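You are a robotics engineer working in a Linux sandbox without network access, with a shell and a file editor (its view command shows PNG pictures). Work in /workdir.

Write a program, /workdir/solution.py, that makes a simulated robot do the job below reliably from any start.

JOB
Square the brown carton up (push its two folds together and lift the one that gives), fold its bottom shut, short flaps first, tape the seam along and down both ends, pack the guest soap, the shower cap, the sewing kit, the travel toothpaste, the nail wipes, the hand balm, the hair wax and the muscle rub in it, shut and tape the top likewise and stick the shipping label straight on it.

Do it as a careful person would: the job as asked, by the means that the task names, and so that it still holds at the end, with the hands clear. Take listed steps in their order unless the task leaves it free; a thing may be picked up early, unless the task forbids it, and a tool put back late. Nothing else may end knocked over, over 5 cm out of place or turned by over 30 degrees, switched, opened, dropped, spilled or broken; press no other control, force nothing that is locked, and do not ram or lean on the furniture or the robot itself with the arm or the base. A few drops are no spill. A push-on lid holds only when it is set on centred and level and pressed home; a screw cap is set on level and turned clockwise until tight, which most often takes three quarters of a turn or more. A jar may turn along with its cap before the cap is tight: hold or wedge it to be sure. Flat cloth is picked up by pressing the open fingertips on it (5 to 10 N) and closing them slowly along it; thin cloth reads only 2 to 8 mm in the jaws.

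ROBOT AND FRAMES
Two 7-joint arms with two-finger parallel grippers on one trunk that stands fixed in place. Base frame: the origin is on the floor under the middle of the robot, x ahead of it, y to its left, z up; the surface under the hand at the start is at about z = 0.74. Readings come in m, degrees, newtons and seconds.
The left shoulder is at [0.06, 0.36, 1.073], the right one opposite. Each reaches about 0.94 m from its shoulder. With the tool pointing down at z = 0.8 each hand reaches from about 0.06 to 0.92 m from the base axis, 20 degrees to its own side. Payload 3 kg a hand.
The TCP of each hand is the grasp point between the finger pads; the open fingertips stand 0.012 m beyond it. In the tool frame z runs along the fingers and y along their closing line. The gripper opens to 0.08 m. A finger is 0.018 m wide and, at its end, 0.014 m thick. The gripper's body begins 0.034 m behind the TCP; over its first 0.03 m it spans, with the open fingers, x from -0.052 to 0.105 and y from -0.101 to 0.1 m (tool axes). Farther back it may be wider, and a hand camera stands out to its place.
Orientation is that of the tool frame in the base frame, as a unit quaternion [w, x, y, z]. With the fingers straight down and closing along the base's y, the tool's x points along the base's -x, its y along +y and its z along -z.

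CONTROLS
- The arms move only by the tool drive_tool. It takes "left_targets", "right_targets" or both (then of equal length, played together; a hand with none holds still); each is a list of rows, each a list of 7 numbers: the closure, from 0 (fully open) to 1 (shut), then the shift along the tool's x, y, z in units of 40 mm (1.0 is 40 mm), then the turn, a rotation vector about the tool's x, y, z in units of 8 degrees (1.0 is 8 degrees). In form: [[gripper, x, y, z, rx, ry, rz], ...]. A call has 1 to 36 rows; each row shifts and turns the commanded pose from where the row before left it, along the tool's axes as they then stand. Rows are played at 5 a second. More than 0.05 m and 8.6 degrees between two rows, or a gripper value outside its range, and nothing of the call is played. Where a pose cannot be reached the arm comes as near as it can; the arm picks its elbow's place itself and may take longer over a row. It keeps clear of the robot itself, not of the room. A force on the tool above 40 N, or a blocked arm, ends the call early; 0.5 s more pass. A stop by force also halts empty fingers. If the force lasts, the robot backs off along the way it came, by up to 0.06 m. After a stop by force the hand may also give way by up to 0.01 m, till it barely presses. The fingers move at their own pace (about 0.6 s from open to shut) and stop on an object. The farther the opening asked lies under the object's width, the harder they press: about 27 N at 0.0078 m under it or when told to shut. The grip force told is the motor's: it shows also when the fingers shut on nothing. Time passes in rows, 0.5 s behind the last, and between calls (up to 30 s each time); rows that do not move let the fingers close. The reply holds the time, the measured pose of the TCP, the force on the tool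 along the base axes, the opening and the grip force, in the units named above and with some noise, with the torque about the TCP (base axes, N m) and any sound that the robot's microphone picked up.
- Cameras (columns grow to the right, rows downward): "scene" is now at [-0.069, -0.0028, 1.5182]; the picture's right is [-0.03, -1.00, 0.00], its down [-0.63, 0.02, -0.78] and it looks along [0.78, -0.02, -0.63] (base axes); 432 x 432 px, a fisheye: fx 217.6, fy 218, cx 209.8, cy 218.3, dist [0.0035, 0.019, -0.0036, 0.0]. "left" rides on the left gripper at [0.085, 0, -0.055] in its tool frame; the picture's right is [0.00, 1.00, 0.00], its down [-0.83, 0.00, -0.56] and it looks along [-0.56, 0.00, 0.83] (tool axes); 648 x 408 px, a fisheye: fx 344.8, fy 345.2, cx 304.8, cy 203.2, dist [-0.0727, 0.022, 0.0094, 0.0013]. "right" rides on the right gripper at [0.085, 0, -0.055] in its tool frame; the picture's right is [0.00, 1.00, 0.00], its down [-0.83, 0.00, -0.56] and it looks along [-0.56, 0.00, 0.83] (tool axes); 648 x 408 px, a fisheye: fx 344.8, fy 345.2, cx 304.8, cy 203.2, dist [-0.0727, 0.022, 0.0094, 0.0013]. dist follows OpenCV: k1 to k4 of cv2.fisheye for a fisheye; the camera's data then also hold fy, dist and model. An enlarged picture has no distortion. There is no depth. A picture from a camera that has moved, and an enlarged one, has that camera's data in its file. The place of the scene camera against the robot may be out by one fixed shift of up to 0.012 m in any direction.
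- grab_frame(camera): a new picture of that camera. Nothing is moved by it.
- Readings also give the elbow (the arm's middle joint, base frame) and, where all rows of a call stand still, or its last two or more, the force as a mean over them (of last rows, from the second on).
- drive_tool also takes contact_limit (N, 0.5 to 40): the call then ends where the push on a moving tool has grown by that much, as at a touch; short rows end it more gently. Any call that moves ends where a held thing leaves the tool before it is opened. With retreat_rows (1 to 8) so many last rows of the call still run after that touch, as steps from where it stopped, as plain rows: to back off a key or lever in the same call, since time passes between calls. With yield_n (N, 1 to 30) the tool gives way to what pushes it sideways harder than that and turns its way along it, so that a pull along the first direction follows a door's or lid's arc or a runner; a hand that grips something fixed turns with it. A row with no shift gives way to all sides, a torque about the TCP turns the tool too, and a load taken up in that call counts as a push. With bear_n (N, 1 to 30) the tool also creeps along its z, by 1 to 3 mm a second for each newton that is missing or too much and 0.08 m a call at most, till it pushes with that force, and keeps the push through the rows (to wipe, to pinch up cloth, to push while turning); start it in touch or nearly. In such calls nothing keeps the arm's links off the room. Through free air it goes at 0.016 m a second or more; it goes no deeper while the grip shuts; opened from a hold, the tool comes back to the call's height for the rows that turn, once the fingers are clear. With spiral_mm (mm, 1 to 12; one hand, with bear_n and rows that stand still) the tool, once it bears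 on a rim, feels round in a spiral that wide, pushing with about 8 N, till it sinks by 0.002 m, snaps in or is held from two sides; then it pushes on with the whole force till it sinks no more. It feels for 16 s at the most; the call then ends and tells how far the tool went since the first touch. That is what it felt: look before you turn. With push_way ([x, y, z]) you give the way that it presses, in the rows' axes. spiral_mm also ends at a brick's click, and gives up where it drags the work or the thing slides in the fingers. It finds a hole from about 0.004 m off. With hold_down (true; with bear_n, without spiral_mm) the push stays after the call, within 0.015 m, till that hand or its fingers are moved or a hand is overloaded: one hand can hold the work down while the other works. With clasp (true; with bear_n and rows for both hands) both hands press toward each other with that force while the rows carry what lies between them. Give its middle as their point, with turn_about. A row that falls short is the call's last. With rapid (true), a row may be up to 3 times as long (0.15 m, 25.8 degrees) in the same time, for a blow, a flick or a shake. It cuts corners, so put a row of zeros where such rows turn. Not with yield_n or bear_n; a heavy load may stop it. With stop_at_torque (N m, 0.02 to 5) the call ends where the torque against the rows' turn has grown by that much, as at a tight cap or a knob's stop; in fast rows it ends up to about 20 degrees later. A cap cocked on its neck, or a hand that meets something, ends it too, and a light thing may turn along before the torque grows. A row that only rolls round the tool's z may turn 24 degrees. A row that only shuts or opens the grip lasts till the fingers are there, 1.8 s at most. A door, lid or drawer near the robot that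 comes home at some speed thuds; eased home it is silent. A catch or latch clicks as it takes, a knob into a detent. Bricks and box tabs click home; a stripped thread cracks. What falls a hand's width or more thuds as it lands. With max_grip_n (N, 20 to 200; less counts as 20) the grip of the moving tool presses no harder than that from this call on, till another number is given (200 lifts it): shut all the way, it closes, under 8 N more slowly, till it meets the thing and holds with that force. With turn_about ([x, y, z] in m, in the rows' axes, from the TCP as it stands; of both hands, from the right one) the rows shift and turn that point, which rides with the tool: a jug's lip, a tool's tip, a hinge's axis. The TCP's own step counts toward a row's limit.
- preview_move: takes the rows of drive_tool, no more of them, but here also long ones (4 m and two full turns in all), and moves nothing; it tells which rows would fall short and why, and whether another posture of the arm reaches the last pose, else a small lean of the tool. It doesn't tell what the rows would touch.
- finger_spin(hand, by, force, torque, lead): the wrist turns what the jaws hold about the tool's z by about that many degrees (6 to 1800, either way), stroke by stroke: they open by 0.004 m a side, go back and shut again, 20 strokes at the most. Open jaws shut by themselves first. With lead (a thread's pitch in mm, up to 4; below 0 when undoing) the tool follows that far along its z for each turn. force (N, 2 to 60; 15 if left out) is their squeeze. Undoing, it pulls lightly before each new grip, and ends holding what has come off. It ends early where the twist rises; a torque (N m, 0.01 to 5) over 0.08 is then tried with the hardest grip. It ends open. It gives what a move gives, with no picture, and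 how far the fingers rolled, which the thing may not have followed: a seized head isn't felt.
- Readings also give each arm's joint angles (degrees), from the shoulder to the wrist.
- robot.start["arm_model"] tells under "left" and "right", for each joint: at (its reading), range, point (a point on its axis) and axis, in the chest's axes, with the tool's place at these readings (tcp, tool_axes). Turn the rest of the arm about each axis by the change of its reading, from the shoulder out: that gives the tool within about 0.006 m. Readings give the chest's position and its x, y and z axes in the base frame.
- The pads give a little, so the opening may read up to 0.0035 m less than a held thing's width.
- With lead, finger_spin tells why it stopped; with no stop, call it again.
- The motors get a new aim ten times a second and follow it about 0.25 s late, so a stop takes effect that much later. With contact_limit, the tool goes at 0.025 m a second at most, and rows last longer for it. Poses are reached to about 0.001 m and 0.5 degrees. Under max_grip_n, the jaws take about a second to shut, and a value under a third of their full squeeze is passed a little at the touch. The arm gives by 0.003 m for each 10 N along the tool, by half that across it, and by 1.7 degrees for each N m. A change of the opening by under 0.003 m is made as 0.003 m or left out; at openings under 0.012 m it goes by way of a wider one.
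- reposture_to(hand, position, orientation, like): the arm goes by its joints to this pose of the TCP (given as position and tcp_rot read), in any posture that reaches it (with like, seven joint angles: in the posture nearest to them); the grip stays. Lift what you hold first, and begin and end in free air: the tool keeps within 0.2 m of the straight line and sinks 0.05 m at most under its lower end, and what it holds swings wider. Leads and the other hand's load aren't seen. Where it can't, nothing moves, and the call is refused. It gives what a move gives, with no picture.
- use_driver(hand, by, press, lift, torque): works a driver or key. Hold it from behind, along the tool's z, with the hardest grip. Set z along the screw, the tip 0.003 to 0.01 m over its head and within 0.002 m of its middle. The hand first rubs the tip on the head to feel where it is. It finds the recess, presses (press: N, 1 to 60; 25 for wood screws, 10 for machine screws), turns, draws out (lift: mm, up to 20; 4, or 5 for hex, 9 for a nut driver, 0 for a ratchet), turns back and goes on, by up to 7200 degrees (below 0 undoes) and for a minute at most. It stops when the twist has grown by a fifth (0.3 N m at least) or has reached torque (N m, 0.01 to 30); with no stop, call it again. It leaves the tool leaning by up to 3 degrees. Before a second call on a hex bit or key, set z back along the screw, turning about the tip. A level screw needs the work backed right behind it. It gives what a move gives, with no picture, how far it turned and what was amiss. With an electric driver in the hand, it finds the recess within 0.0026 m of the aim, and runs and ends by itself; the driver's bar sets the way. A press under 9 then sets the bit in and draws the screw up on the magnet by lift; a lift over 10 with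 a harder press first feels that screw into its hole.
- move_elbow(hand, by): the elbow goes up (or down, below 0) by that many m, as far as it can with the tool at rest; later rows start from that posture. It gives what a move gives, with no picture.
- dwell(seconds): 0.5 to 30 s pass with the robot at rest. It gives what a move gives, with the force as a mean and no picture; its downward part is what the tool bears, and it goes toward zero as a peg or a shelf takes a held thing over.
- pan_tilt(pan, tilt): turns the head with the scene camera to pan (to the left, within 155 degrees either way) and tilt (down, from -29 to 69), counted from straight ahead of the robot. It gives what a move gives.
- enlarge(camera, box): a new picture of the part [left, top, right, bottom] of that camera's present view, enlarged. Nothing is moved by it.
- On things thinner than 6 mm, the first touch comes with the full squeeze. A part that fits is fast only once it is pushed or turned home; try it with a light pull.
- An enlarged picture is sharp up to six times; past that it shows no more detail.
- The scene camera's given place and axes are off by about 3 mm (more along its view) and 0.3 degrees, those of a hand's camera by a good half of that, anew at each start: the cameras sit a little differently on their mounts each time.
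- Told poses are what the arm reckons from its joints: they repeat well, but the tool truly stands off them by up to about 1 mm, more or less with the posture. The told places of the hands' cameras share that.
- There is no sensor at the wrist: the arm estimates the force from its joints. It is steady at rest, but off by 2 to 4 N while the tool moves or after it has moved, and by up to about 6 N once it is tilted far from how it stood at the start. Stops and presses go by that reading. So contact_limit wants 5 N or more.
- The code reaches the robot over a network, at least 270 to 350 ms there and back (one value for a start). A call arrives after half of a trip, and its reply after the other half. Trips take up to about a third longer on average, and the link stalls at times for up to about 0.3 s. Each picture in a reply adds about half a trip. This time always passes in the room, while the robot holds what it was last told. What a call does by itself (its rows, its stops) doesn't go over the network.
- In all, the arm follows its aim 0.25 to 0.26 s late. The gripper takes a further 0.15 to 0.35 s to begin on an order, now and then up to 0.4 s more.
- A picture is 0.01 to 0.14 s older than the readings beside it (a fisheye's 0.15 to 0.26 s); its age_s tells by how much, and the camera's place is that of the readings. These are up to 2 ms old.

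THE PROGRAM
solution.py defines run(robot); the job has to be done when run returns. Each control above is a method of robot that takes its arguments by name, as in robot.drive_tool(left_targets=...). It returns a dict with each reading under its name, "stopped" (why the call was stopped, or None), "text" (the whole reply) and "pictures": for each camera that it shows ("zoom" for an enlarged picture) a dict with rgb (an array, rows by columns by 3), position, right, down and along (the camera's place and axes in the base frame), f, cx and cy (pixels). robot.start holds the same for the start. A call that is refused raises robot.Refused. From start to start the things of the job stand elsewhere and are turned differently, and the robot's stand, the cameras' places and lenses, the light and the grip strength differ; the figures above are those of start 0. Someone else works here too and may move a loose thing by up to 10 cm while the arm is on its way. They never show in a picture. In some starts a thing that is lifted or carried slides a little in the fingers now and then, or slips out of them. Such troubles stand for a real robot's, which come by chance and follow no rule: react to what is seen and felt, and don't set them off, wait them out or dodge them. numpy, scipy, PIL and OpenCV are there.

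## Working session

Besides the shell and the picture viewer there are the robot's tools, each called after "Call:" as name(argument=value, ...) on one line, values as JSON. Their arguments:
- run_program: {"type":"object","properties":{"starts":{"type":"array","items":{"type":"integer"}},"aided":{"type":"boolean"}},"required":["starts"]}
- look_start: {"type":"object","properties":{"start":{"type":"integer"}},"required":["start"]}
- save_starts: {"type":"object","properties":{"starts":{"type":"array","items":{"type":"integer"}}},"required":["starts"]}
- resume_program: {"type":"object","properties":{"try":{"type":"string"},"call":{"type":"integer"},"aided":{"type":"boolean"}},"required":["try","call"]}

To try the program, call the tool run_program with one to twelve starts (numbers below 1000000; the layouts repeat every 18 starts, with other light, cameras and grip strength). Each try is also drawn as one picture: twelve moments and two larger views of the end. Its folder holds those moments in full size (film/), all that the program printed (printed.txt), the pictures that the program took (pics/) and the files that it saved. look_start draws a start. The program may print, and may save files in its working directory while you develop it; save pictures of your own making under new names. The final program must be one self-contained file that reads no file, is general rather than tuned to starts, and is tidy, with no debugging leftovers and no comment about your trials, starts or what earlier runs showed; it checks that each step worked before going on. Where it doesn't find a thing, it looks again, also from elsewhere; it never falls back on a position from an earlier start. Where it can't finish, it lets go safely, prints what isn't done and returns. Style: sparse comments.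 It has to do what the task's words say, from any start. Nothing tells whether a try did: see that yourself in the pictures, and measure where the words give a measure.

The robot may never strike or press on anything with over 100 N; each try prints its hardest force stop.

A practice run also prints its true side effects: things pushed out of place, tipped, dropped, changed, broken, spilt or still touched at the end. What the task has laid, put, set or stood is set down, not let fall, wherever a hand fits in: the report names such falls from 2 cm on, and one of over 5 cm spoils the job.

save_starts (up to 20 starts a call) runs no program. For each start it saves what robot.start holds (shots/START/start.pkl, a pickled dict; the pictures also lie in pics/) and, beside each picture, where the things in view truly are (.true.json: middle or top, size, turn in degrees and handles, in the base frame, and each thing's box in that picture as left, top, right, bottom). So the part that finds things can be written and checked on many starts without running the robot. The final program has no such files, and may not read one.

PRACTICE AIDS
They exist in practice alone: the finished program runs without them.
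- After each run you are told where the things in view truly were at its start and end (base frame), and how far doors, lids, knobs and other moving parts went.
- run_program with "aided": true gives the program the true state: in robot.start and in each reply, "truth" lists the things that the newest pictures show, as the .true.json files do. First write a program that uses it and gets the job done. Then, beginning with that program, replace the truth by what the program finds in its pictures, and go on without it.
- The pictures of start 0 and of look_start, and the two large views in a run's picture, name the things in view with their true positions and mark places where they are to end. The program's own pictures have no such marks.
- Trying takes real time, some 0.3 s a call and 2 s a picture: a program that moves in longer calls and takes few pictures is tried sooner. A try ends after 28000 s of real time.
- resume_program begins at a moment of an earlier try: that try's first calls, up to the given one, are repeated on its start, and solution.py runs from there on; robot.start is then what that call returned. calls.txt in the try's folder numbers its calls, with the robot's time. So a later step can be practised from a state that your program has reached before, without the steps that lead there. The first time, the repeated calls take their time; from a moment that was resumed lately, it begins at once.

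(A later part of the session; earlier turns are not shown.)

```bash
cd /workdir; cat src/c_see.py src/d_find.py
```

```text
# ---------------------------------------------------------------- pictures

def fill(image, corners, value=1):
    cv2.fillConvexPoly(image, cv2.convexHull(np.int32(corners * 8)), value, shift=3)


def disc(width):
    return cv2.getStructuringElement(cv2.MORPH_ELLIPSE, (width, width))


class View:
    """A hand camera's picture, freed of its distortion, its colours measured against the bare table's."""
    FOCAL, WIDTH, HEIGHT = 320., 900, 520

    def __init__(self, picture, pose, opening):
        self.position = np.array(picture['position'])
        self.axes = np.array([picture['right'], picture['down'], picture['along']])
        x, y = np.meshgrid((np.arange(self.WIDTH) - self.WIDTH / 2) / self.FOCAL,
                           (np.arange(self.HEIGHT) - self.HEIGHT / 2) / self.FOCAL)
        radius = np.hypot(x, y) + 1e-9
        angle = np.arctan(radius)
        scale = angle * np.polyval([*picture['dist'][::-1], 1], angle ** 2) / radius
        u = np.float32(picture['cx'] + picture['f'] * x * scale)
        v = np.float32(picture['cy'] + picture['fy'] * y * scale)
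        rows, columns = picture['rgb'].shape[:2]
        own = [np.array([[x, side * (opening / 2 + y), z] for x in (-.01, .01) for y, z in
                         ((-.002, .013), (.015, .013), (-.002, -.01), (.029, -.034), (.006, -.034))])
               for side in (-1, 1)] + [block((0, .022), (-.1, .1), [-.034])]
        self.seen = (u > 0) & (v > 0) & (u < columns - 1) & (v < rows - 1) & ~self.mask(placed(pose, own))
        self.weight = np.float32(self.seen * np.cos(angle) ** 3)
        self.measure_colours(cv2.remap(picture['rgb'], u, v, cv2.INTER_LINEAR))

    def measure_colours(self, rgb):
        g = np.log(cv2.GaussianBlur(np.float32(rgb), (0, 0), .7) + 12)
        tones = np.dstack([g[..., 0] - g[..., 2], 1.5 * g[..., 1] - .75 * (g[..., 0] + g[..., 2]), g.mean(2)])
        blue = self.seen & (tones[..., 0] < -.08) & (abs(tones[..., 1]) < .18) & (tones[..., 2] > 3.9)
        table = np.median(tones[blue], 0) if blue.any() else np.float32([-.2, 0, 4.8])

        def smooth(layer):
            small = cv2.resize(layer, None, fx=1 / 6, fy=1 / 6, interpolation=cv2.INTER_AREA)
            return cv2.resize(cv2.GaussianBlur(small, (0, 0), 4), (self.WIDTH, self.HEIGHT))

        def near(off, tolerance):
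            return self.seen & (np.hypot(off[..., 0], off[..., 1]) < tolerance) & (abs(off[..., 2] + .2) < .6)

        def against(bare):
            bare = cv2.erode(np.float32(bare), disc(5))
            return tones - (smooth(tones * bare[..., None]) + .002 * table) / (smooth(bare)[..., None] + .002)

        edges = np.linalg.norm(cv2.morphologyEx(cv2.GaussianBlur(tones, (0, 0), 1.2), cv2.MORPH_GRADIENT, disc(3)), axis=2)
        even = near(tones - table, .3) & (edges < .015 + 2 * np.median(edges[self.seen]))
        _, patches = cv2.connectedComponents(cv2.erode(np.uint8(even), disc(3)))

        def count(pixels):
            return np.bincount(patches[pixels & (patches > 0)], minlength=patches.max() + 1)[patches]

        large = .15 * count(blue).max()
        bare = count(blue) > large
        bare |= (count(even) > large) & (count(near(against(bare), .08)) > 300)
        warm, green, self.light = against(near(against(bare), .08)).transpose(2, 0, 1)
        odd = np.hypot(warm, green) + np.interp(self.light, (-2, -.8, -.7, 0, 1), (1, -.1, -.1, 0, .3))
        self.thing = cv2.morphologyEx(np.float32(np.clip(odd / .06 - 2, -1, 1)), cv2.MORPH_CLOSE, disc(3))
        self.hue = np.degrees(np.arctan2(green, warm - .22))
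        self.strength = np.hypot(green, warm - .22)

    def coloured(self, hue, strength, light=(-3, 1), tolerance=16):
        lit = (self.light > light[0]) & (self.light < light[1])
        return (abs(wrap(self.hue - hue)) < tolerance) & (self.strength > strength) & lit

    def white(self):
        pale = np.uint8((self.thing > 0) & (self.strength < .3) & (self.light > -.05))
        return cv2.morphologyEx(pale, cv2.MORPH_CLOSE, disc(15)) > 0

    def project(self, points):
        d = (points - self.position) @ self.axes.T
        return d[..., :2] / np.maximum(d[..., 2:], .01) * self.FOCAL + (self.WIDTH / 2, self.HEIGHT / 2)

    def mask(self, parts, margin=0):
        out = np.zeros((self.HEIGHT, self.WIDTH), np.uint8)
        for part in parts:
            fill(out, self.project(part))
        return cv2.dilate(out, disc(2 * margin + 1)) > 0

    def sample(self, layer, points):
        uv = np.float32(self.project(points))
        return cv2.remap(np.float32(layer * self.seen), uv[..., 0], uv[..., 1], cv2.INTER_LINEAR)


class Evidence:
    """For each pixel of some views, from -1 to 1, whether it shows the thing that is looked for."""

    def __init__(self, views, layer):
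        self.views = views
        self.layers = [np.float32(layer(view) * view.weight) for view in views]

    def covered(self, parts):
        total = 0.
        for view, layer in zip(self.views, self.layers):
            outlines = [view.project(part) for part in parts]
            corners = np.vstack(outlines)
            low, high = (np.int32(np.clip(c, 0, (view.WIDTH, view.HEIGHT))) for c in (corners.min(0), corners.max(0) + 2))
            if (high > low).all():
                mask = np.zeros((high - low)[::-1], np.uint8)
                for outline in outlines:
                    fill(mask, outline - low)
                total += cv2.mean(layer[low[1]:high[1], low[0]:high[0]], mask)[0] * cv2.countNonZero(mask)
        return total

    def agreement(self, parts):
        masks = [view.mask(parts) for view in self.views]
        area = sum(view.weight[mask].sum() for view, mask in zip(self.views, masks))
        return sum(layer[mask].sum() for layer, mask in zip(self.layers, masks)) / (area + 20)

    def explains(self, parts):
        share = self.covered(parts) / (sum(layer[layer > 0].sum() for layer in self.layers) + 20)
        return self.agreement(parts) > .45 and share > .5

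    def fit(self, shape, starts, steps, halvings=5):
        """The numbers, from the best of the starts on, for which the shape covers the most evidence."""
        best = np.array(max(starts, key=lambda p: self.covered(shape(*p))), float)
        score = self.covered(shape(*best))
        for level in range(halvings + 1):
            for _ in range(15):
                before = best
                for step in np.diag(steps) / 2 ** level:
                    for trial in (best + step, best - step):
                        if (value := self.covered(shape(*trial))) > score:
                            best, score = trial, value
                            break
                if best is before:
                    break
                while (value := self.covered(shape(*(trial := 2 * best - before)))) > score:
                    before, best, score = best, trial, value
        return best

    def locate(self, parts, x, y, yaws, step=.008):
        """Where a rigid thing stands on the table, and how well the pictures bear that out."""
        pose = flat(*self.fit(lambda *p: placed(flat(*p), parts), [(x, y, yaw) for yaw in yaws], (step, step, 6)))
        return pose, self.agreement(placed(pose, parts))


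class Plan:
    """A grid over the table, seen from above."""
    CELL, CORNER, SIZE = .0025, np.array([.35, -.9]), (320, 640)
    POINTS = np.dstack([*(np.indices(SIZE) * CELL + CORNER[:, None, None]), np.full(SIZE, TABLE)])

    @classmethod
    def of(cls, views, layer, height=0.):
        return np.array([view.sample(layer(view), cls.POINTS + (0, 0, height)) for view in views])

    @classmethod
    def peak(cls, grid, width):
        smooth = cv2.GaussianBlur(np.float32(grid), (0, 0), width / cls.CELL / 3)
        return (*cls.POINTS[np.unravel_index(smooth.argmax(), cls.SIZE)][:2], smooth.max())

    @classmethod
    def around(cls, x, y, radius):
        return np.linalg.norm(cls.POINTS[..., :2] - (x, y), axis=2) < radius

    @classmethod
    def heights(cls, parts):
        grid = np.zeros(cls.SIZE, np.float32)
        for part in sorted(parts, key=lambda p: p[:, 2].max()):
            fill(grid, (part[:, 1::-1] - cls.CORNER[::-1]) / cls.CELL, float(part[:, 2].max() - TABLE))
        return grid

    @classmethod
    def at(cls, grid, points):
        index = np.clip(np.rint((points[..., :2] - cls.CORNER) / cls.CELL), 0, np.array(cls.SIZE) - 1).astype(int)
        return grid[index[..., 0], index[..., 1]]

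    @classmethod
    def depth(cls, region):
        return cv2.distanceTransform(np.uint8(region), cv2.DIST_L2, 5) * cls.CELL

    @classmethod
    def grown(cls, grid, by):
        return cv2.dilate(np.float32(grid), disc(2 * round(by / cls.CELL) + 1))


# ---------------------------------------------------------------- finding things

def find_table(views):
    bare = cv2.erode(np.uint8((Plan.of(views, lambda v: v.thing) < -.5).any(0)), disc(5))
    _, labels, stats, _ = cv2.connectedComponentsWithStats(bare)
    if len(stats) < 2:
        raise Trouble('the table is not in view')
    large = np.flatnonzero(stats[1:, cv2.CC_STAT_AREA] > .15 * stats[1:, cv2.CC_STAT_AREA].max()) + 1
    table = np.zeros(Plan.SIZE, np.uint8)
    fill(table, cv2.boxPoints(cv2.minAreaRect(cv2.findNonZero(np.uint8(np.isin(labels, large))))))
    return cv2.dilate(table, disc(5)) > 0


def over(view, region):
    """The pixels whose rays meet the table's plane within a region of the plan."""
    x, y = np.meshgrid(np.arange(view.WIDTH) - view.WIDTH / 2, np.arange(view.HEIGHT) - view.HEIGHT / 2)
    rays = np.dstack([x, y, np.full(x.shape, view.FOCAL)]) @ view.axes
    reach = (TABLE - view.position[2]) / np.minimum(rays[..., 2:], -1e-3)
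    return Plan.at(region, view.position + rays * reach) > 0


def card_evidence(views, table, others):
    def layer(view):
        card = view.coloured(CARD_HUE, .3)
        return np.where(card, over(view, table) & ~view.mask(others), np.minimum(view.thing, -.2))
    return Evidence(views, layer)


def find_gun(views, table, expected=None):
    def red(view):
        return view.coloured(GUN_HUE, .6)
    x, y, _ = Plan.peak(Plan.of(views, red, .053).sum(0) * table, .07)
    starts = [(*apply(flat(x, y, yaw), (-.034, -.009, 0))[:2], yaw) for yaw in range(-180, 180, 10)]
    if expected is not None:
        starts.append((*expected[:2, 3], yaw_of(expected)))
    evidence = Evidence(views, lambda v: 2. * red(v) - 1)
    pose = flat(*evidence.fit(lambda *p: placed(flat(*p), GUN_RED), starts, (.004, .004, 3)))
    return pose if evidence.agreement(placed(pose, GUN_RED)) > .5 else None


def narrow(region, width):
    """The parts of a region of the plan that are nowhere as wide as that."""
    wide = cv2.morphologyEx(np.uint8(region), cv2.MORPH_OPEN, disc(round(width / Plan.CELL)))
    return region & (Plan.grown(wide, .005) == 0)


def find_label(views, table):
    """A white patch of the label's width, with the dark feeder round it."""
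    whites = [cv2.morphologyEx(white, cv2.MORPH_CLOSE, disc(9)) > .5 for white in Plan.of(views, View.white, LABEL_HEIGHT)]
    dark = Plan.of(views, lambda v: (v.light < -.45) & (v.strength < .3), LABEL_HEIGHT).max(0)
    inner = sum(Plan.depth(narrow(white, .095) & table) > .025 for white in (*whites, np.any(whites, 0)))
    x, y, likeness = Plan.peak(inner * cv2.GaussianBlur(dark, (0, 0), 15), .06)
    pose, fit = Evidence(views, lambda v: 2. * v.white() - 1).locate(LABEL, x, y, range(-75, 90, 15))
    return flat(*pose[:2, 3], wrap(yaw_of(pose), 180)) if likeness > .08 and fit > .35 else None


def find_stuck_label(views, place):
    """How far the label is turned from the place where it should stick, if it is there."""
    def shape(x, y, yaw):
        return placed(place @ flat(x, y, yaw, -LABEL_HEIGHT), LABEL)
    evidence = Evidence(views, lambda v: 2. * v.white() - 1)
    best = evidence.fit(shape, [(0, 0, 0)], (.008, .008, 6))
    return best[2] if evidence.agreement(shape(*best)) > .2 else None


def find_tube(views, table, others):
    """The pose of the carton that lies on its side, and the angle between its walls."""
    evidence = card_evidence(views, table, others)
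    x, y, _ = Plan.peak(Plan.of(views, lambda v: v.coloured(CARD_HUE, .3)).sum(0) * table, .25)

    def shape(x, y, yaw, angle):
        return placed(flat(x, y, yaw), tube_shape(max(angle, 0)))

    def refined(yaw):
        starts = [(x - back, y + WIDE / 2 * cos(angle), yaw, angle) for back in (0, .06) for angle in (1, 30, 55, 80)]
        return evidence.fit(shape, starts, (.02, .02, 6, 8), 6)
    *pose, angle = best = max(map(refined, (-25, 0, 25)), key=lambda p: evidence.covered(shape(*p)))
    return (flat(*pose), max(angle, 0)) if abs(pose[2]) < 60 and evidence.explains(shape(*best)) else None


def find_carton(views, table, others, height, expected, guesses):
    """The pose of the middle of the upright carton, and the angles of its upper flaps, from some guesses at these."""
    evidence = card_evidence(views, table, others)
    x, y, _ = Plan.peak(Plan.of(views, lambda v: v.coloured(CARD_HUE, .3), height).prod(0) * table, .2)
    starts = [(*expected[:2, 3], yaw_of(expected))] + [(x, y, yaw_of(expected) + yaw) for yaw in range(-90, 90, 15)]

    def shape(x, y, yaw, *flaps):
        return placed(flat(x, y, yaw, TABLE + height), carton_shape(height, np.clip(flaps, -100, 90)))

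    def refined(flaps):
        pose = evidence.fit(lambda *p: shape(*p, *flaps), starts, (.008, .008, 4), 3)
        return evidence.fit(shape, [(*pose, *flaps)], (.004, .004, 2, 16, 16, 16, 16), 4)
    best = max(map(refined, guesses), key=lambda p: evidence.covered(shape(*p)))
    if not evidence.explains(shape(*best)):
        return None
    return flat(*best[:3], TABLE + height), np.clip(best[3:], -100, 90)


def find_clutter(views, table, known):
    """Heights for whatever else hides the table: the wider, the taller it is taken to be."""
    bare = (Plan.of(views, lambda v: v.thing) < -.5).any(0) | (Plan.grown(Plan.heights(known), .015) > 0)
    return 3 * np.maximum(Plan.depth(~bare) - .008, 0) * table


def good_evidence(views, table, others):
    return Evidence(views, lambda v: np.where(over(v, table) & ~v.mask(others), v.thing, np.minimum(v.thing, 0)))


def find_goods(views, table, others, names, unmarked=None):
    """Each good by its colour among the small things on the table, then its place by its outline.

    `unmarked` gives, for a good that may have toppled, the region where any small thing left over counts as that good."""
    free = {view: ~view.mask(others, 4) for view in views}
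    solid = Plan.of(views, lambda v: v.thing * free[v], .018)
    inner = (Plan.depth(table) > .012) & (Plan.POINTS[..., 0] < 1.08)
    small = narrow((solid.min(0) > -.3) & (solid.max(0) > .3) & inner, .08)
    small = cv2.morphologyEx(np.uint8(small), cv2.MORPH_OPEN, disc(7))
    looks = Plan.of(views, free.get, .018).sum(0) + .5
    tinted = {name: Plan.of(views, lambda v: v.coloured(*colour, 8) & free[v], size[2] - .006).sum(0) / looks
              for name, (size, *colour) in GOODS.items() if name in names}
    order = sorted(tinted, key=lambda name: -Plan.peak(tinted[name] * small, .05)[2])
    evidence, goods = good_evidence(views, table, others), {}
    for name, signs in [(name, tinted[name]) for name in order] + list((unmarked or {}).items()):
        size = GOODS[name][0]
        good = Good(name, size, size[0] == size[1], np.eye(4))
        for _ in range(3):
            x, y, amount = Plan.peak(signs * small, .05)
            if name in goods or amount < .006:
                break
            x, y, _ = Plan.peak(small * Plan.around(x, y, .04), .05)
            small *= ~Plan.around(x, y, size[0] / 2 + .006)
            if evidence.locate(good.shape(), x, y, range(0, 180, 15), .004)[1] > .45:
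                goods[name], good.pose = good, flat(x, y, 0)
    goods = [goods[name] for name in GOODS if name in goods]
    rough = {good: [apply(good.pose, drum(0, 0, .012, (0, .02)))] for good in goods}
    for _ in range(2):
        for good in goods:
            evidence = good_evidence(views, table, others + [p for g in goods if g is not good for p in rough[g]])
            good.pose, _ = evidence.locate(good.shape(np.eye(4)), *good.pose[:2, 3], range(0, 180, 15))
            rough[good] = good.shape()
    return goods
```

```bash
cd /workdir; cat dev/t16.py; cat dev/x11.py; cat dev/exp.sh; cat dev/log.sh; sed -n 1,80p dev/t2.py; cat dev/trace.py
```

```text
# side view of the stepped bend
from t2 import *
import re as _re
out=[]
for run in sys.argv[1:]:
    C=calls(run); last=None; tiles=[]
    for k,kw,o in C:
        if 'left_position' in o: last=o
        if k=='grab_frame':
            t=o['truth']; t={x['name']:x for x in (t['things'] if isinstance(t,dict) else t)}
            c,b=t.get('brown carton'),t.get('brown carton back wall')
            im=np.full((260,300,3),255,np.uint8); px=lambda p:(int(150-p[0]*650),int(250-(p[1]-.74)*650))
            cv2.line(im,(0,250),(300,250),(0,0,0))
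            if c and b:
                d=way(c['tilt'])*(LONG/2+CARD/2); f,g=np.array(c['centre'][1:]),np.array(b['centre'][1:])
                cv2.polylines(im,[np.int32([px(f-d),px(f+d),px(g+d),px(g-d)])],True,(30,90,150),2)
                cv2.putText(im,f"{180-b['now']:.0f}",(5,20),0,.6,(0,0,0))
            for h in SIDE:
                w,x,y,z=last[h+'_tcp_rot']; T=shift(last[h+'_position']); T[:3,:3]=Rotation.from_quat([x,y,z,w]).as_matrix()
                for P in ([(.009,0,.012),(-.009,0,.012),(-.009,0,-.034),(.009,0,-.034)],[(.02,0,-.034),(-.02,0,-.034),(-.03,0,-.1),(.03,0,-.1)],[(.073,0,-.045),(.107,0,-.045),(.107,0,-.08),(.073,0,-.08)]):
                    cv2.polylines(im,[np.int32([px(p[1:]) for p in apply(T,P)])],True,(200,0,0),1)
            tiles.append(im)
    tiles=tiles[:18]; tiles+=[tiles[0]*0+255]*(-len(tiles)%6)
    out+= [np.hstack(tiles[i:i+6]) for i in range(0,min(len(tiles),12 if len(sys.argv)>2 else 18),6)]
cv2.imwrite('/tmp/a.png',np.vstack(out))
def exp(r):
    a=Arms(r); a.opening.update(left=.06,right=.06)
    T=flat(.6456,.0344,.9)
    a.aim={h:T@p for h,p in squeezing(35,.003).items()}
    def look(tag):
        r.grab_frame(camera='scene'); f=r.fresh
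        c=f.get('brown carton') or f.get('brown carton front bottom flap'); w=f.get('brown carton left wall') or f.get('brown carton right wall'); b=f.get('brown carton back wall')
        tips={h:apply(a.pose(h),(HALF_FINGER,0,TIP))[1:].round(4) for h in SIDE}
        r.say(tag,'car',c and (c['centre'],c.get('tilt')),'wall',w and (w['name'][13],w['centre'][1:],w['now']),'back',b and (b['centre'][1:],b['now']),*tips.values(),a.now['left_force'][1:],a.now['right_force'][1:],a.width('left'))
    look(0)
    for o in (.015,.06,.015,.06):
        a.jaws('left',o); look(o)
    A=np.linspace(35,137,21)
    a.go(**within(T, through([bending(x) for x in A])), speed=.06, rest=2); look('bent')
    back = [bending(130), bending(120), bending(110, 90), bending(100, 90), bending(90, 82)]
    a.go(**within(T, through(back)), speed=.06)
    a.move_by(left=(0, .03, .015), right=(0, -.03, .015)); look('end')
#!/bin/bash
# exp.sh file : solution = src + Spy + an experiment that defines exp(r)
cd /workdir; cat src/*.py dev/dbg.py dev/$1 > solution.py
cat >> solution.py <<'P'

def run(robot):
    import traceback
    r = Spy(robot)
    try: exp(r)
    except Exception: r.say('CRASH', traceback.format_exc()[-900:])
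P
python3 -m py_compile solution.py
#!/bin/bash
# log.sh run[:start] [fields, default pF] [from] [to]
python3 - "$1" "${2:-pF}" "${3:-0}" "${4:-99999}" <<'P'
import sys,re
sys.path.insert(0,'/workdir/dev')
from rec import folder
keep=sys.argv[2]; n=0; out=[]
for l in open(folder(sys.argv[1])+'/log.txt'):
    l=l.rstrip()
    if l.startswith('#'):
        n=int(l[1:].split()[0])
    if not int(sys.argv[3])<=n<=int(sys.argv[4]): continue
    if l.startswith('#'):
        hands=[h[0] for h in ('left','right') if h+'_targets' in l] or ['l','r']
        if 'b' in keep: hands=['l','r']
        if keep!='-' and 'enlarge' not in l and 'grab' not in l: out.append(re.sub(r'drive_tool |_targets|eft|ight| t=\S+','',l))
    elif l.startswith('    !!'): out.append(f'  #{n}'+l[3:260])
    elif l.startswith('    '):
        if l[4] in hands and keep!='-':
            f=re.findall(r'(\w)=(\[[^\]]*\]|\S+)',l); out[-1]+=' |'+l[4]+' '+' '.join(k+v.replace(', ',' ') for k,v in f if k in keep)
    else: out.append(f'  #{n} '+l.replace("'",''))
print('\n'.join(out))
P
import sys, glob, time; sys.path.insert(0,'/workdir/dev')
from rec import *
for f in sorted(glob.glob('/workdir/src/[a-y]_*.py')): exec(compile(open(f).read(),f,'exec'))
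np.set_printoptions(precision=4,suppress=True,linewidth=200)
RUNS=[f"{47 if s<22 else 48}:{s}" for s in range(18,34)]
def views(run, only=None):
    C=calls(run); out=[]; last=None
    for n,(name,kw,o) in enumerate(C):
        if 'left_position' in o: last=o
        if name=='grab_frame' and kw['camera']!='scene' and (only is None or n in only):
            h=kw['camera']; p=dict(o['pictures'][h]); p['rgb']=cv2.imread(p['rgb'])[...,::-1].copy()
            w,x,y,z=last[h+'_tcp_rot']; T=shift(last[h+'_position']); T[:3,:3]=Rotation.from_quat([x,y,z,w]).as_matrix()
            v=View(p,T,last[h+'_width']); v.n=n; v.hand=h; v.T=T; v.pic=p; out.append(v)
            t=o.get('truth') or []; v.truth={x['name']:x for x in (t['things'] if isinstance(t,dict) else t)}
    return out
def alltruth(run):
    T={}
    for name,kw,o in calls(run):
        t=o.get('truth') or []; T.update({x['name']:x for x in (t['things'] if isinstance(t,dict) else t)})
    return T
def err(P,t,dy=0,per=360):
    if P is None or t is None: return 'none'
    return f"({(P[0,3]-t['centre'][0])*1e3:5.1f} {(P[1,3]-t['centre'][1])*1e3:5.1f} {wrap(yaw_of(P)-t['yaw']-dy,per):5.1f})"
import traceback
_Job, _run, _explains = Job, run, Evidence.explains
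STOP_AFTER = None
def _e(P, t, dy=0, per=360):
    if P is None or t is None: return 'none'
    c = t.get('centre') or t['top']
    return f"({(P[0,3]-c[0])*1e3:.1f} {(P[1,3]-c[1])*1e3:.1f} {wrap(yaw_of(P)-t['yaw']-dy,per):.1f})"
class Stop(BaseException): pass
def _wrap(name, after=None):
    f = getattr(_Job, name)
    def g(s, *a, **k):
        r = s.arms.robot
        if after is None: r.say('==', name, *[x.name for x in a if hasattr(x, 'name')], f't={r.t}')
        try: out = f(s, *a, **k)
        except Trouble as e:
            if not getattr(e, 'told', 0): r.say('TROUBLE in', name, e); e.told = 1
            raise
        if after: after(s, r, *a)
        if name == STOP_AFTER: raise Stop
        return out
    g.__name__ = name; g.__doc__ = f.__doc__; setattr(_Job, name, g)
def _goods(s, r, *a): r.say('goods', ' '.join(g.name[-4:] + _e(g.pose, r.truth.get(g.name), 0, .01 if g.round else 180) for g in s.goods))
def _survey(s, r): r.say('survey gun', _e(s.gun, r.truth.get('red tape gun')), 'label', _e(s.label, r.truth.get('shipping label'), 90), 'flat', _e(s.tube, r.truth.get('brown carton'), 90), round(s.angle), 'spot', s.spot[:2, 3])
def _tube(s, r): r.say('tube', s.tube[:2, 3], round(yaw_of(s.tube), 1), _e(s.tube, r.fresh.get('brown carton'), 90), round(s.angle), 'true', [v['now'] for k, v in r.fresh.items() if k.endswith(('left wall', 'right wall'))])
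def _carton(s, r, *a):
    t = r.truth.get('brown carton'); e = ''
    if t:
        b = r.truth.get('brown carton back wall'); c = (np.array(t['centre']) + b['centre']) / 2 if b else t['centre']
        e = _e(s.carton, dict(centre=list(c), yaw=t['yaw']), 0, 180) + f" z={c[2]:.3f}"
    end = 'top' if s.height == TOP else 'bottom'
    r.say('carton', s.carton[:2, 3], round(yaw_of(s.carton), 1), e, s.flaps.round(), 'true', {k.split()[2][0]: round(v['now']) for k, v in r.fresh.items() if k.endswith(end + ' flap')})
def _approach(s, r, g, h, p, o): r.say('at', g.name, h, 'lean', round(np.degrees(np.arccos(min(1, -p[2, 2])))), _e(g.pose, r.truth.get(g.name), 0, .01 if g.round else 180))
def _gun(s, r): r.say('gun', _e(s.gun, r.fresh.get('red tape gun')))
for _n, _a in dict(see_goods=_goods, survey=_survey, look_at_tube=_tube, look_at_carton=_carton, approach=_approach, take_gun=_gun).items(): _wrap(_n, _a)
for _n in 'let_go look_again make_room slide_flat bend_open stand_up fold_short_bottom straighten fold_long_bottom shut_bottom turn_over splay pack put_in push_carton recentre put_gun_back fold_short_top shut_top tape stick_label'.split(): _wrap(_n)
def run(robot):
    r = Spy(robot)
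    def explains(s, parts):
        ok = _explains(s, parts)
        dbg = s.agreement(parts), s.covered(parts) / (sum(l[l > 0].sum() for l in s.layers) + 20)
        if min(dbg) < .7: r.say('explains', np.round(dbg, 2), ok)
        return ok
    Evidence.explains = explains
    try: _run(r)
    except Stop: pass
    except Exception: r.say('CRASH', traceback.format_exc()[-700:])
    r.say('END t=', r.t)
```

```bash
cd /workdir; ls runs | tail -30; grep -n '^#7[4-9]\|^#8[0-2]' -A1 runs/078_start49/log.txt | cut -c1-400 | head -60
```

```text
067_start40
068_start39
069_start37
070_start37
071_start37
072_start37
073_start37
074_start37
074_start38
074_start39
074_start41
075_start37
076_start42
076_start43
076_start44
076_start45
077_start46
077_start47
077_start48
077_start63
078_start49
078_start51
078_start66
078_start68
079_start49
080_start66
081_start49
082_start49
083_start49
084_start49
209:#74 t=162.6 drive_tool left_targets=17 right_targets=17
210-    l p=[0.6433, 0.1635, 0.7788] z=[0.0, -0.17, -0.99] F=[1.0, -1.2, 1.8] M=[-0.07, 0.32, 0.05] w=0.0601 g=0.1 q=[24.6, 37.7, -6.5, 112.2, 27.7, 29.6, 86.4]
--
212:#75 t=164.6 drive_tool left_targets=6 right_targets=6
213-    l p=[0.644, 0.1639, 0.7543] z=[0.0, -0.17, -0.99] F=[-0.6, -0.6, 1.5] M=[-0.02, -0.07, 0.18] w=0.0601 g=0.0 q=[23.7, 41.0, -5.5, 110.9, 28.7, 27.6, 85.2]
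--
215:#76 t=166.5 drive_tool left_targets=5 right_targets=5
216-    l p=[0.6457, 0.156, 0.7538] z=[0.0, -0.16, -0.99] F=[0.4, 26.9, -0.5] M=[0.05, -0.02, -0.45] w=0.0601 g=0.2 q=[25.4, 41.6, -6.5, 109.8, 27.6, 28.2, 87.3]
--
218:#77 t=171.1 drive_tool left_targets=19 right_targets=19
219-    l p=[0.6441, 0.1584, 0.7553] z=[0.0, -0.17, -0.99] F=[0.4, 2.9, -0.5] M=[0.19, 0.03, 0.01] w=0.0601 g=0.3 q=[24.4, 41.0, -5.7, 110.5, 28.5, 28.0, 86.1]
--
221:#78 t=175.9 drive_tool left_targets=20 right_targets=20
222-    l p=[0.6446, 0.0954, 0.905] z=[0.02, -0.9, -0.44] F=[3.7, 4.7, 0.2] M=[-0.25, 0.09, 0.01] w=0.0601 g=0.0 q=[-8.8, 32.4, 23.3, 112.1, 73.7, 53.1, 44.7]
--
224:#79 t=179.9 drive_tool left_targets=15 right_targets=15
225-    l p=[0.6444, 0.1392, 0.784] z=[0.01, -0.81, -0.58] F=[0.2, 2.1, 1.1] M=[-0.23, 0.08, 0.3] w=0.0601 g=0.0 q=[-6.0, 43.7, 18.1, 108.5, 68.5, 45.1, 39.8]
--
227:#80 t=181.2 drive_tool left_targets=2 right_targets=2
228-    l p=[0.6441, 0.1694, 0.7986] z=[0.01, -0.81, -0.58] F=[1.0, 2.1, 0.6] M=[-0.28, -0.07, 0.2] w=0.0601 g=0.0 q=[-8.2, 40.9, 16.9, 110.5, 66.8, 47.9, 40.0]
--
230:#81 t=186.9 drive_tool left_targets=24 right_targets=24
231-    l p=[0.5154, 0.2203, 1.1187] z=[0.0, -0.0, -1.0] F=[0.3, -1.6, -0.6] M=[0.01, 0.04, 0.08] w=0.0 g=32.2 q=[-4.1, -15.2, 19.5, 127.2, 5.4, 67.1, 12.7]
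--
233:#82 t=188.4 reposture_to hand=left position=[0.51512, 0.22009, 1.11961] like=[15.4, -15, 0, 127.2, 0, 67.1, 12.7] orientation=[0.0002999997910003009, 0.000299999791000258, 0.9999999100001212, 1.3234890991987025e-23]
234-    l p=[0.5153, 0.2199, 1.1195] z=[0.0, 0.0, -1.0] F=[-0.8, 0.6, 2.3] M=[-0.2, 0.02, 0.12] w=0.0 g=32.0 q=[12.9, -14.3, 4.0, 127.1, 1.0, 67.1, 16.3]
```

```bash
cd /workdir; for r in 079_start49 081_start49 082_start49 083_start49; do echo $r; grep '>>' runs/$r/log.txt | cut -c1-260 | head -7; done; sed -n 212,221p runs/078_start49/log.txt | cut -c1-130; for r in runs/07[4678]_*; do n=$(grep -n 'bend_open' $r/log.txt | head -1 | cut -d: -f1); echo $r $(tail -n +$n $r/log.txt | sed -n '9,10p' | grep -o 'p=\[[^]]*\]\|F=\[[^]]*\]'); done
```

```text
079_start49
>> 35 car ([0.644, 0.038, 0.747], -89.0, 2) wall ('l', [0.087, 0.797], 36.2) back ([-0.087, 0.834], 143.8) {'left': array([0.148, 0.745]), 'right': array([-0.198,  0.822])} [2.9, -0.5] [-4.1, -0.1]
>> 45 car ([0.644, 0.03, 0.753], -89.0, 6) wall ('l', [0.086, 0.82], 49.2) back ([-0.08, 0.86], 130.8) {'left': array([0.138, 0.759]), 'right': array([-0.191,  0.84 ])} [10.0, -0.7] [-6.0, 4.0]
>> 55 car ([0.645, 0.027, 0.761], -89.0, 10) wall ('l', [0.087, 0.841], 59.9) back ([-0.071, 0.879], 120.1) {'left': array([0.133, 0.774]), 'right': array([-0.181,  0.851])} [6.2, -0.8] [-4.0, 1.9]
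>> 66 car ([0.644, 0.022, 0.773], -89.0, 17) wall ('l', [0.084, 0.867], 70.0) back ([-0.068, 0.897], 110.0) {'left': array([0.125, 0.798]), 'right': array([-0.176,  0.857])} [4.5, 0.0] [-2.4, 1.5]
>> 76 car ([0.644, 0.017, 0.784], -89.0, 22) wall ('l', [0.079, 0.891], 79.7) back ([-0.065, 0.914], 100.3) {'left': array([0.116, 0.819]), 'right': array([-0.169,  0.863])} [2.5, -2.7] [-1.0, -0.2]
>> 86 car ([0.644, 0.011, 0.795], -89.0, 28) wall ('l', [0.072, 0.914], 88.5) back ([-0.064, 0.929], 91.5) {'left': array([0.106, 0.84 ]), 'right': array([-0.163,  0.87 ])} [1.5, -0.2] [-1.1, 0.2]
>> 96 car ([0.645, 0.01, 0.804], -89.0, 33) wall ('l', [0.071, 0.934], 98.2) back ([-0.055, 0.943], 81.8) {'left': array([0.099, 0.858]), 'right': array([-0.149,  0.875])} [2.1, 0.2] [-1.1, -0.2]
081_start49
>> (2.3, 0.016) car ([0.036, 0.742], 0, [0.74, 0.743]) wall ('l', [0.071, 0.748], 2.0) back ([-0.114, 0.751], 178.0) [0.145  0.7442] [-0.2249  0.7426] [29.5, 4.0] [-27.5, 5.6]
>> (2.3, 0.019700000000000002) car ([0.036, 0.742], 0, [0.74, 0.743]) wall ('l', [0.071, 0.748], 2.0) back ([-0.114, 0.751], 178.0) [0.1449 0.7442] [-0.225   0.7426] [34.9, 4.5] [-34.9, 7.2]
>> (6, 0.0187) car ([0.036, 0.742], 0, [0.74, 0.743]) wall ('l', [0.071, 0.752], 4.9) back ([-0.114, 0.758], 175.1) [0.145  0.7441] [-0.2245  0.75  ] [33.1, 4.3] [-32.8, 2.0]
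>> (10, 0.0167) car ([0.036, 0.742], 0, [0.74, 0.743]) wall ('l', [0.072, 0.758], 9.3) back ([-0.112, 0.77], 170.7) [0.1452 0.744 ] [-0.2231  0.7614] [29.3, 3.6] [-29.1, 2.9]
>> (12.5, 0.0134) car ([0.036, 0.742], 0, [0.74, 0.743]) wall ('l', [0.073, 0.761], 11.8) back ([-0.111, 0.776], 168.2) [0.1453 0.7441] [-0.2219  0.7678] [23.5, 2.5] [-22.8, 2.3]
>> (15, 0.01) car ([0.036, 0.742], 0, [0.74, 0.743]) wall ('l', [0.074, 0.764], 14.6) back ([-0.109, 0.783], 165.4) [0.1456 0.7439] [-0.2199  0.7749] [18.2, 3.1] [-16.7, 1.9]
>> (17.5, 0.0085) car ([0.036, 0.742], 0, [0.74, 0.743]) wall ('l', [0.074, 0.767], 16.8) back ([-0.108, 0.789], 163.3) [0.1457 0.744 ] [-0.2185  0.7806] [15.6, 1.2] [-13.5, 1.5]
082_start49
>> 8 car ([0.035, 0.746], None, None) wall ('l', [0.075, 0.774], 18.2) back ([-0.108, 0.791], 161.8) [0.1566, 0.7537] [-0.2257, 0.7919] [15.1, 0.8] [-14.0, 3.1]
>> 11 car ([0.035, 0.746], None, None) wall ('l', [0.077, 0.781], 23.6) back ([-0.103, 0.805], 156.4) [0.1567, 0.7538] [-0.2215, 0.8048] [8.9, -0.5] [-9.4, 1.8]
>> 14 car ([0.035, 0.746], None, None) wall ('l', [0.081, 0.788], 29.5) back ([-0.096, 0.819], 150.5) [0.1568, 0.7537] [-0.216, 0.8188] [7.3, -1.2] [-7.4, 2.0]
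>> 19 car ([0.036, 0.747], None, None) wall ('l', [0.087, 0.797], 36.5) back ([-0.086, 0.834], 143.5) [0.1582, 0.7552] [-0.2062, 0.8341] [3.8, -1.9] [-2.7, -0.1]
083_start49
>> 0 car ([0.035, 0.746], None, None) wall ('l', [0.071, 0.755], 2.4) back ([-0.114, 0.752], 177.6) [0.1564, 0.7536] [-0.2317, 0.7538] [26.9, -0.5] [-26.2, 0.6]
>> 1 car ([0.035, 0.746], None, None) wall ('l', [0.071, 0.756], 3.8) back ([-0.114, 0.754], 176.2) [0.1562, 0.7536] [-0.2313, 0.7553] [34.5, 5.5] [-31.8, 1.0]
>> 2 car ([0.035, 0.746], None, None) wall ('l', [0.072, 0.76], 6.6) back ([-0.113, 0.761], 173.4) [0.1562, 0.7536] [-0.2311, 0.7625] [32.8, 2.9] [-31.7, 1.2]
>> 3 car ([0.035, 0.746], None, None) wall ('l', [0.072, 0.763], 8.9) back ([-0.113, 0.768], 171.1) [0.1562, 0.7536] [-0.2304, 0.7686] [30.4, 2.0] [-31.6, 2.3]
>> 4 car ([0.035, 0.746], None, None) wall ('l', [0.073, 0.766], 11.5) back ([-0.112, 0.774], 168.5) [0.1563, 0.7537] [-0.2294, 0.775] [28.4, 1.7] [-29.0, 3.4]
>> 5 car ([0.035, 0.746], None, None) wall ('l', [0.073, 0.768], 13.0) back ([-0.111, 0.778], 167.0) [0.1564, 0.7537] [-0.2286, 0.7791] [25.1, 1.4] [-24.0, 2.7]
>> 6 car ([0.035, 0.746], None, None) wall ('l', [0.074, 0.77], 14.7) back ([-0.11, 0.782], 165.3) [0.1565, 0.7537] [-0.2278, 0.7835] [19.3, 1.0] [-20.3, 2.2]
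#75 t=164.6 drive_tool left_targets=6 right_targets=6
    l p=[0.644, 0.1639, 0.7543] z=[0.0, -0.17, -0.99] F=[-0.6, -0.6, 1.5] M=[-0.02, -0.07, 0.18] w=0.0601 g=0.0 q=[23.7, 41.0, -5.
    r p=[0.6506, -0.239, 0.7555] z=[-0.0, -0.14, -0.99] F=[-0.6, 0.5, 0.5] M=[0.11, 0.08, -0.08] w=0.0596 g=0.1 q=[20.3, 40.2, -7.
#76 t=166.5 drive_tool left_targets=5 right_targets=5
    l p=[0.6457, 0.156, 0.7538] z=[0.0, -0.16, -0.99] F=[0.4, 26.9, -0.5] M=[0.05, -0.02, -0.45] w=0.0601 g=0.2 q=[25.4, 41.6, -6.
    r p=[0.6501, -0.2317, 0.7539] z=[0.0, -0.15, -0.99] F=[0.4, -26.2, 0.6] M=[0.07, 0.24, 0.18] w=0.0598 g=0.1 q=[26.0, 41.2, -12
#77 t=171.1 drive_tool left_targets=19 right_targets=19
    l p=[0.6441, 0.1584, 0.7553] z=[0.0, -0.17, -0.99] F=[0.4, 2.9, -0.5] M=[0.19, 0.03, 0.01] w=0.0601 g=0.3 q=[24.4, 41.0, -5.7,
    r p=[0.6493, -0.2066, 0.8341] z=[-0.0, -0.03, -1.0] F=[-1.4, -4.1, -0.1] M=[0.24, 0.11, -0.16] w=0.0598 g=0.0 q=[23.4, 30.6, -
#78 t=175.9 drive_tool left_targets=20 right_targets=20
runs/074_start37 p=[0.646, 0.1559, 0.7543] F=[-1.9, 27.2, 5.4] p=[0.6481, -0.2307, 0.7565] F=[0.3, -30.5, 3.4]
runs/074_start38 p=[0.65, 0.1547, 0.7534] F=[-1.0, 27.3, 2.0] p=[0.6491, -0.233, 0.7546] F=[-0.5, -29.8, 2.2]
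runs/074_start39 p=[0.6481, 0.156, 0.7532] F=[-2.1, 26.8, 2.6] p=[0.6496, -0.2321, 0.7556] F=[1.8, -28.0, 2.3]
runs/074_start41 p=[0.644, 0.158, 0.7543] F=[-2.7, 29.0, 3.3] p=[0.648, -0.2298, 0.7556] F=[0.9, -27.2, 4.9]
runs/076_start42 p=[0.6461, 0.1578, 0.7543] F=[-3.4, 29.2, 1.6] p=[0.649, -0.2297, 0.7554] F=[1.2, -29.1, 3.9]
runs/076_start43 p=[0.6473, 0.1553, 0.7542] F=[-2.5, 28.1, 2.8] p=[0.6521, -0.2326, 0.755] F=[0.3, -28.2, 3.8]
runs/076_start44 p=[0.6474, 0.1778, 0.7547] F=[-3.5, 29.8, 3.7] p=[0.6507, -0.2099, 0.7553] F=[0.8, -29.3, 2.9]
runs/076_start45 p=[0.6723, 0.158, 0.7535] F=[0.5, 28.0, 1.2] p=[0.6705, -0.2296, 0.7546] F=[-0.3, -26.6, 3.3]
runs/077_start46 p=[0.6481, 0.1566, 0.7537] F=[-3.5, 27.3, 4.6] p=[0.6483, -0.2307, 0.755] F=[-0.3, -28.3, 2.8]
runs/077_start47 p=[0.6704, 0.1778, 0.7536] F=[-1.8, 26.6, 2.0] p=[0.6767, -0.2101, 0.7539] F=[1.1, -26.0, 1.9]
runs/077_start48
runs/077_start63 p=[0.6729, 0.159, 0.7542] F=[-2.9, 26.9, 4.4] p=[0.672, -0.2298, 0.7551] F=[0.9, -30.3, 4.3]
runs/078_start49 p=[0.6457, 0.156, 0.7538] F=[0.4, 26.9, -0.5] p=[0.6501, -0.2317, 0.7539] F=[0.4, -26.2, 0.6]
runs/078_start51 p=[0.6439, 0.1567, 0.7543] F=[-1.2, 30.2, 2.0] p=[0.64, -0.2316, 0.7554] F=[-0.2, -31.7, 3.5]
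runs/078_start66 p=[0.6458, 0.1562, 0.7542] F=[-1.8, 29.9, 3.5] p=[0.6486, -0.2316, 0.7552] F=[0.7, -29.7, 3.6]
runs/078_start68 p=[0.6489, 0.1572, 0.7536] F=[-1.7, 28.6, -0.5] p=[0.6457, -0.2308, 0.7539] F=[-2.4, -29.5, 2.3]tail: invalid number of lines: ‘+’
```

```bash
cd /workdir; for r in runs/06[27]_* runs/07[4678]_*; do n=$(grep -n 'bend_open' $r/log.txt | head -1 | cut -d: -f1); [ -n "$n" ] && echo ${r#runs/} $(tail -n +$n $r/log.txt | sed -n '6,7p;9,10p' | grep -o 'M=\[[^,]*\|F=\[[^]]*\]'); done; grep -A2 '^#' runs/083_start49/log.txt | grep -o '^ *[lr] \|M=\[[^,]*\|F=\[[^]]*\]' | paste - - - - - - | tail -22| head -12
```

```text
062_start36 F=[0.7, -0.3, 1.1] M=[-0.03 F=[1.5, 0.3, 1.8] M=[0.02 F=[-1.9, 28.7, 4.7] M=[-0.11 F=[2.3, -28.9, 5.2] M=[-0.03
062_start37 F=[-0.1, -0.4, 1.2] M=[0.18 F=[-0.5, -1.5, 0.9] M=[-0.09 F=[-1.3, 28.2, 5.5] M=[0.52 F=[1.5, -31.7, 1.4] M=[-0.04
062_start38 F=[-0.4, -0.5, 0.0] M=[0.05 F=[-0.8, -0.7, 1.6] M=[-0.07 F=[-1.6, 28.5, 4.0] M=[0.22 F=[-1.8, -29.1, 4.5] M=[-0.17
062_start52 F=[1.0, -0.8, 1.6] M=[0.2 F=[1.7, 0.1, 0.4] M=[0.01 F=[-0.8, 26.7, 4.1] M=[0.22 F=[1.1, -27.9, 4.6] M=[-0.07
067_start37 F=[-0.6, -0.9, 0.5] M=[0.2 F=[1.0, -1.5, -1.2] M=[0.02 F=[-1.8, 26.2, 1.3] M=[0.66 F=[-0.1, -29.3, 2.0] M=[0.0
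067_start38 F=[0.0, 0.0, -0.4] M=[0.01 F=[0.0, -0.6, 1.7] M=[-0.08 F=[0.0, 28.4, 2.6] M=[0.37 F=[-0.3, -29.8, 3.2] M=[-0.08
067_start39 F=[-0.7, 0.4, 1.6] M=[0.04 F=[1.8, 1.1, -0.6] M=[-0.21 F=[-3.1, 27.3, 5.2] M=[0.34 F=[0.5, -28.2, -0.4] M=[-0.2
067_start40 F=[-0.4, 2.4, 3.1] M=[-0.14 F=[-1.1, 1.1, -1.9] M=[-0.13 F=[-0.5, 28.7, 6.5] M=[0.14 F=[-2.0, -28.2, 1.5] M=[-0.26
074_start37 F=[-0.4, -1.2, 0.9] M=[0.25 F=[-1.5, -2.0, 1.4] M=[0.09 F=[-1.9, 27.2, 5.4] M=[0.43 F=[0.3, -30.5, 3.4] M=[-0.01
074_start38 F=[-1.0, -0.5, 0.9] M=[0.08 F=[0.3, -2.3, 1.3] M=[0.1 F=[-1.0, 27.3, 2.0] M=[0.26 F=[-0.5, -29.8, 2.2] M=[0.01
074_start39 F=[0.5, -0.1, 1.0] M=[0.02 F=[1.3, 0.2, 0.2] M=[-0.13 F=[-2.1, 26.8, 2.6] M=[0.35 F=[1.8, -28.0, 2.3] M=[-0.13
074_start41 F=[0.4, 0.5, 0.3] M=[-0.11 F=[-1.1, 0.0, 0.4] M=[-0.06 F=[-2.7, 29.0, 3.3] M=[0.12 F=[0.9, -27.2, 4.9] M=[-0.37
076_start42 F=[0.1, -0.7, -0.4] M=[-0.12 F=[0.5, 1.4, 1.3] M=[-0.26 F=[-3.4, 29.2, 1.6] M=[-0.13 F=[1.2, -29.1, 3.9] M=[-0.22
076_start43 F=[-0.1, -0.3, 1.0] M=[0.12 F=[-0.1, 0.1, 0.1] M=[0.05 F=[-2.5, 28.1, 2.8] M=[0.08 F=[0.3, -28.2, 3.8] M=[-0.01
076_start44 F=[0.5, 0.9, 0.6] M=[0.04 F=[1.2, -1.0, 1.8] M=[0.1 F=[-3.5, 29.8, 3.7] M=[0.27 F=[0.8, -29.3, 2.9] M=[-0.08
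076_start45 F=[1.2, 0.4, 0.9] M=[-0.04 F=[0.1, 0.9, 2.4] M=[0.09 F=[0.5, 28.0, 1.2] M=[0.28 F=[-0.3, -26.6, 3.3] M=[-0.02
077_start46 F=[-1.4, -0.9, 1.4] M=[-0.02 F=[-0.9, -0.3, -0.9] M=[-0.25 F=[-3.5, 27.3, 4.6] M=[0.1 F=[-0.3, -28.3, 2.8] M=[-0.33
077_start47 F=[1.1, 0.4, 1.2] M=[-0.16 F=[1.5, 0.2, -1.6] M=[-0.18 F=[-1.8, 26.6, 2.0] M=[0.16 F=[1.1, -26.0, 1.9] M=[-0.11
077_start63 F=[-0.2, -1.3, 1.1] M=[-0.06 F=[1.5, -0.3, 0.8] M=[0.07 F=[-2.9, 26.9, 4.4] M=[0.29 F=[0.9, -30.3, 4.3] M=[-0.03
078_start49 F=[-0.6, -0.6, 1.5] M=[-0.02 F=[-0.6, 0.5, 0.5] M=[0.11 F=[0.4, 26.9, -0.5] M=[0.05 F=[0.4, -26.2, 0.6] M=[0.07
078_start51 F=[-1.7, 2.0, 0.2] M=[-0.19 F=[-0.2, -1.5, -2.9] M=[-0.01 F=[-1.2, 30.2, 2.0] M=[0.07 F=[-0.2, -31.7, 3.5] M=[-0.02
078_start66 F=[1.3, 0.0, 0.2] M=[-0.03 F=[-1.3, -1.0, 0.3] M=[0.31 F=[-1.8, 29.9, 3.5] M=[-0.05 F=[0.7, -29.7, 3.6] M=[0.24
078_start68 F=[-0.9, -0.7, 0.9] M=[-0.07 F=[-0.7, -0.2, -0.3] M=[0.04 F=[-1.7, 28.6, -0.5] M=[0.18 F=[-2.4, -29.5, 2.3] M=[0.1
    l 	F=[-2.9, 34.5, 5.5]	M=[0.12	    r 	F=[-0.3, -31.8, 1.0]	M=[0.0
    l 	F=[-1.3, 32.8, 2.9]	M=[0.07	    r 	F=[0.8, -31.7, 1.2]	M=[-0.09
    l 	F=[-0.2, 30.4, 2.0]	M=[0.07	    r 	F=[0.4, -31.6, 2.3]	M=[0.07
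    l 	F=[0.7, 28.4, 1.7]	M=[0.05	    r 	F=[0.2, -29.0, 3.4]	M=[0.11
    l 	F=[1.6, 25.1, 1.4]	M=[0.03	    r 	F=[1.4, -24.0, 2.7]	M=[0.05
    l 	F=[1.4, 19.3, 1.0]	M=[-0.03	    r 	F=[0.6, -20.3, 2.2]	M=[0.1
    l 	F=[2.0, 15.1, 0.3]	M=[-0.08	    r 	F=[-0.6, -13.9, 2.0]	M=[-0.03
```

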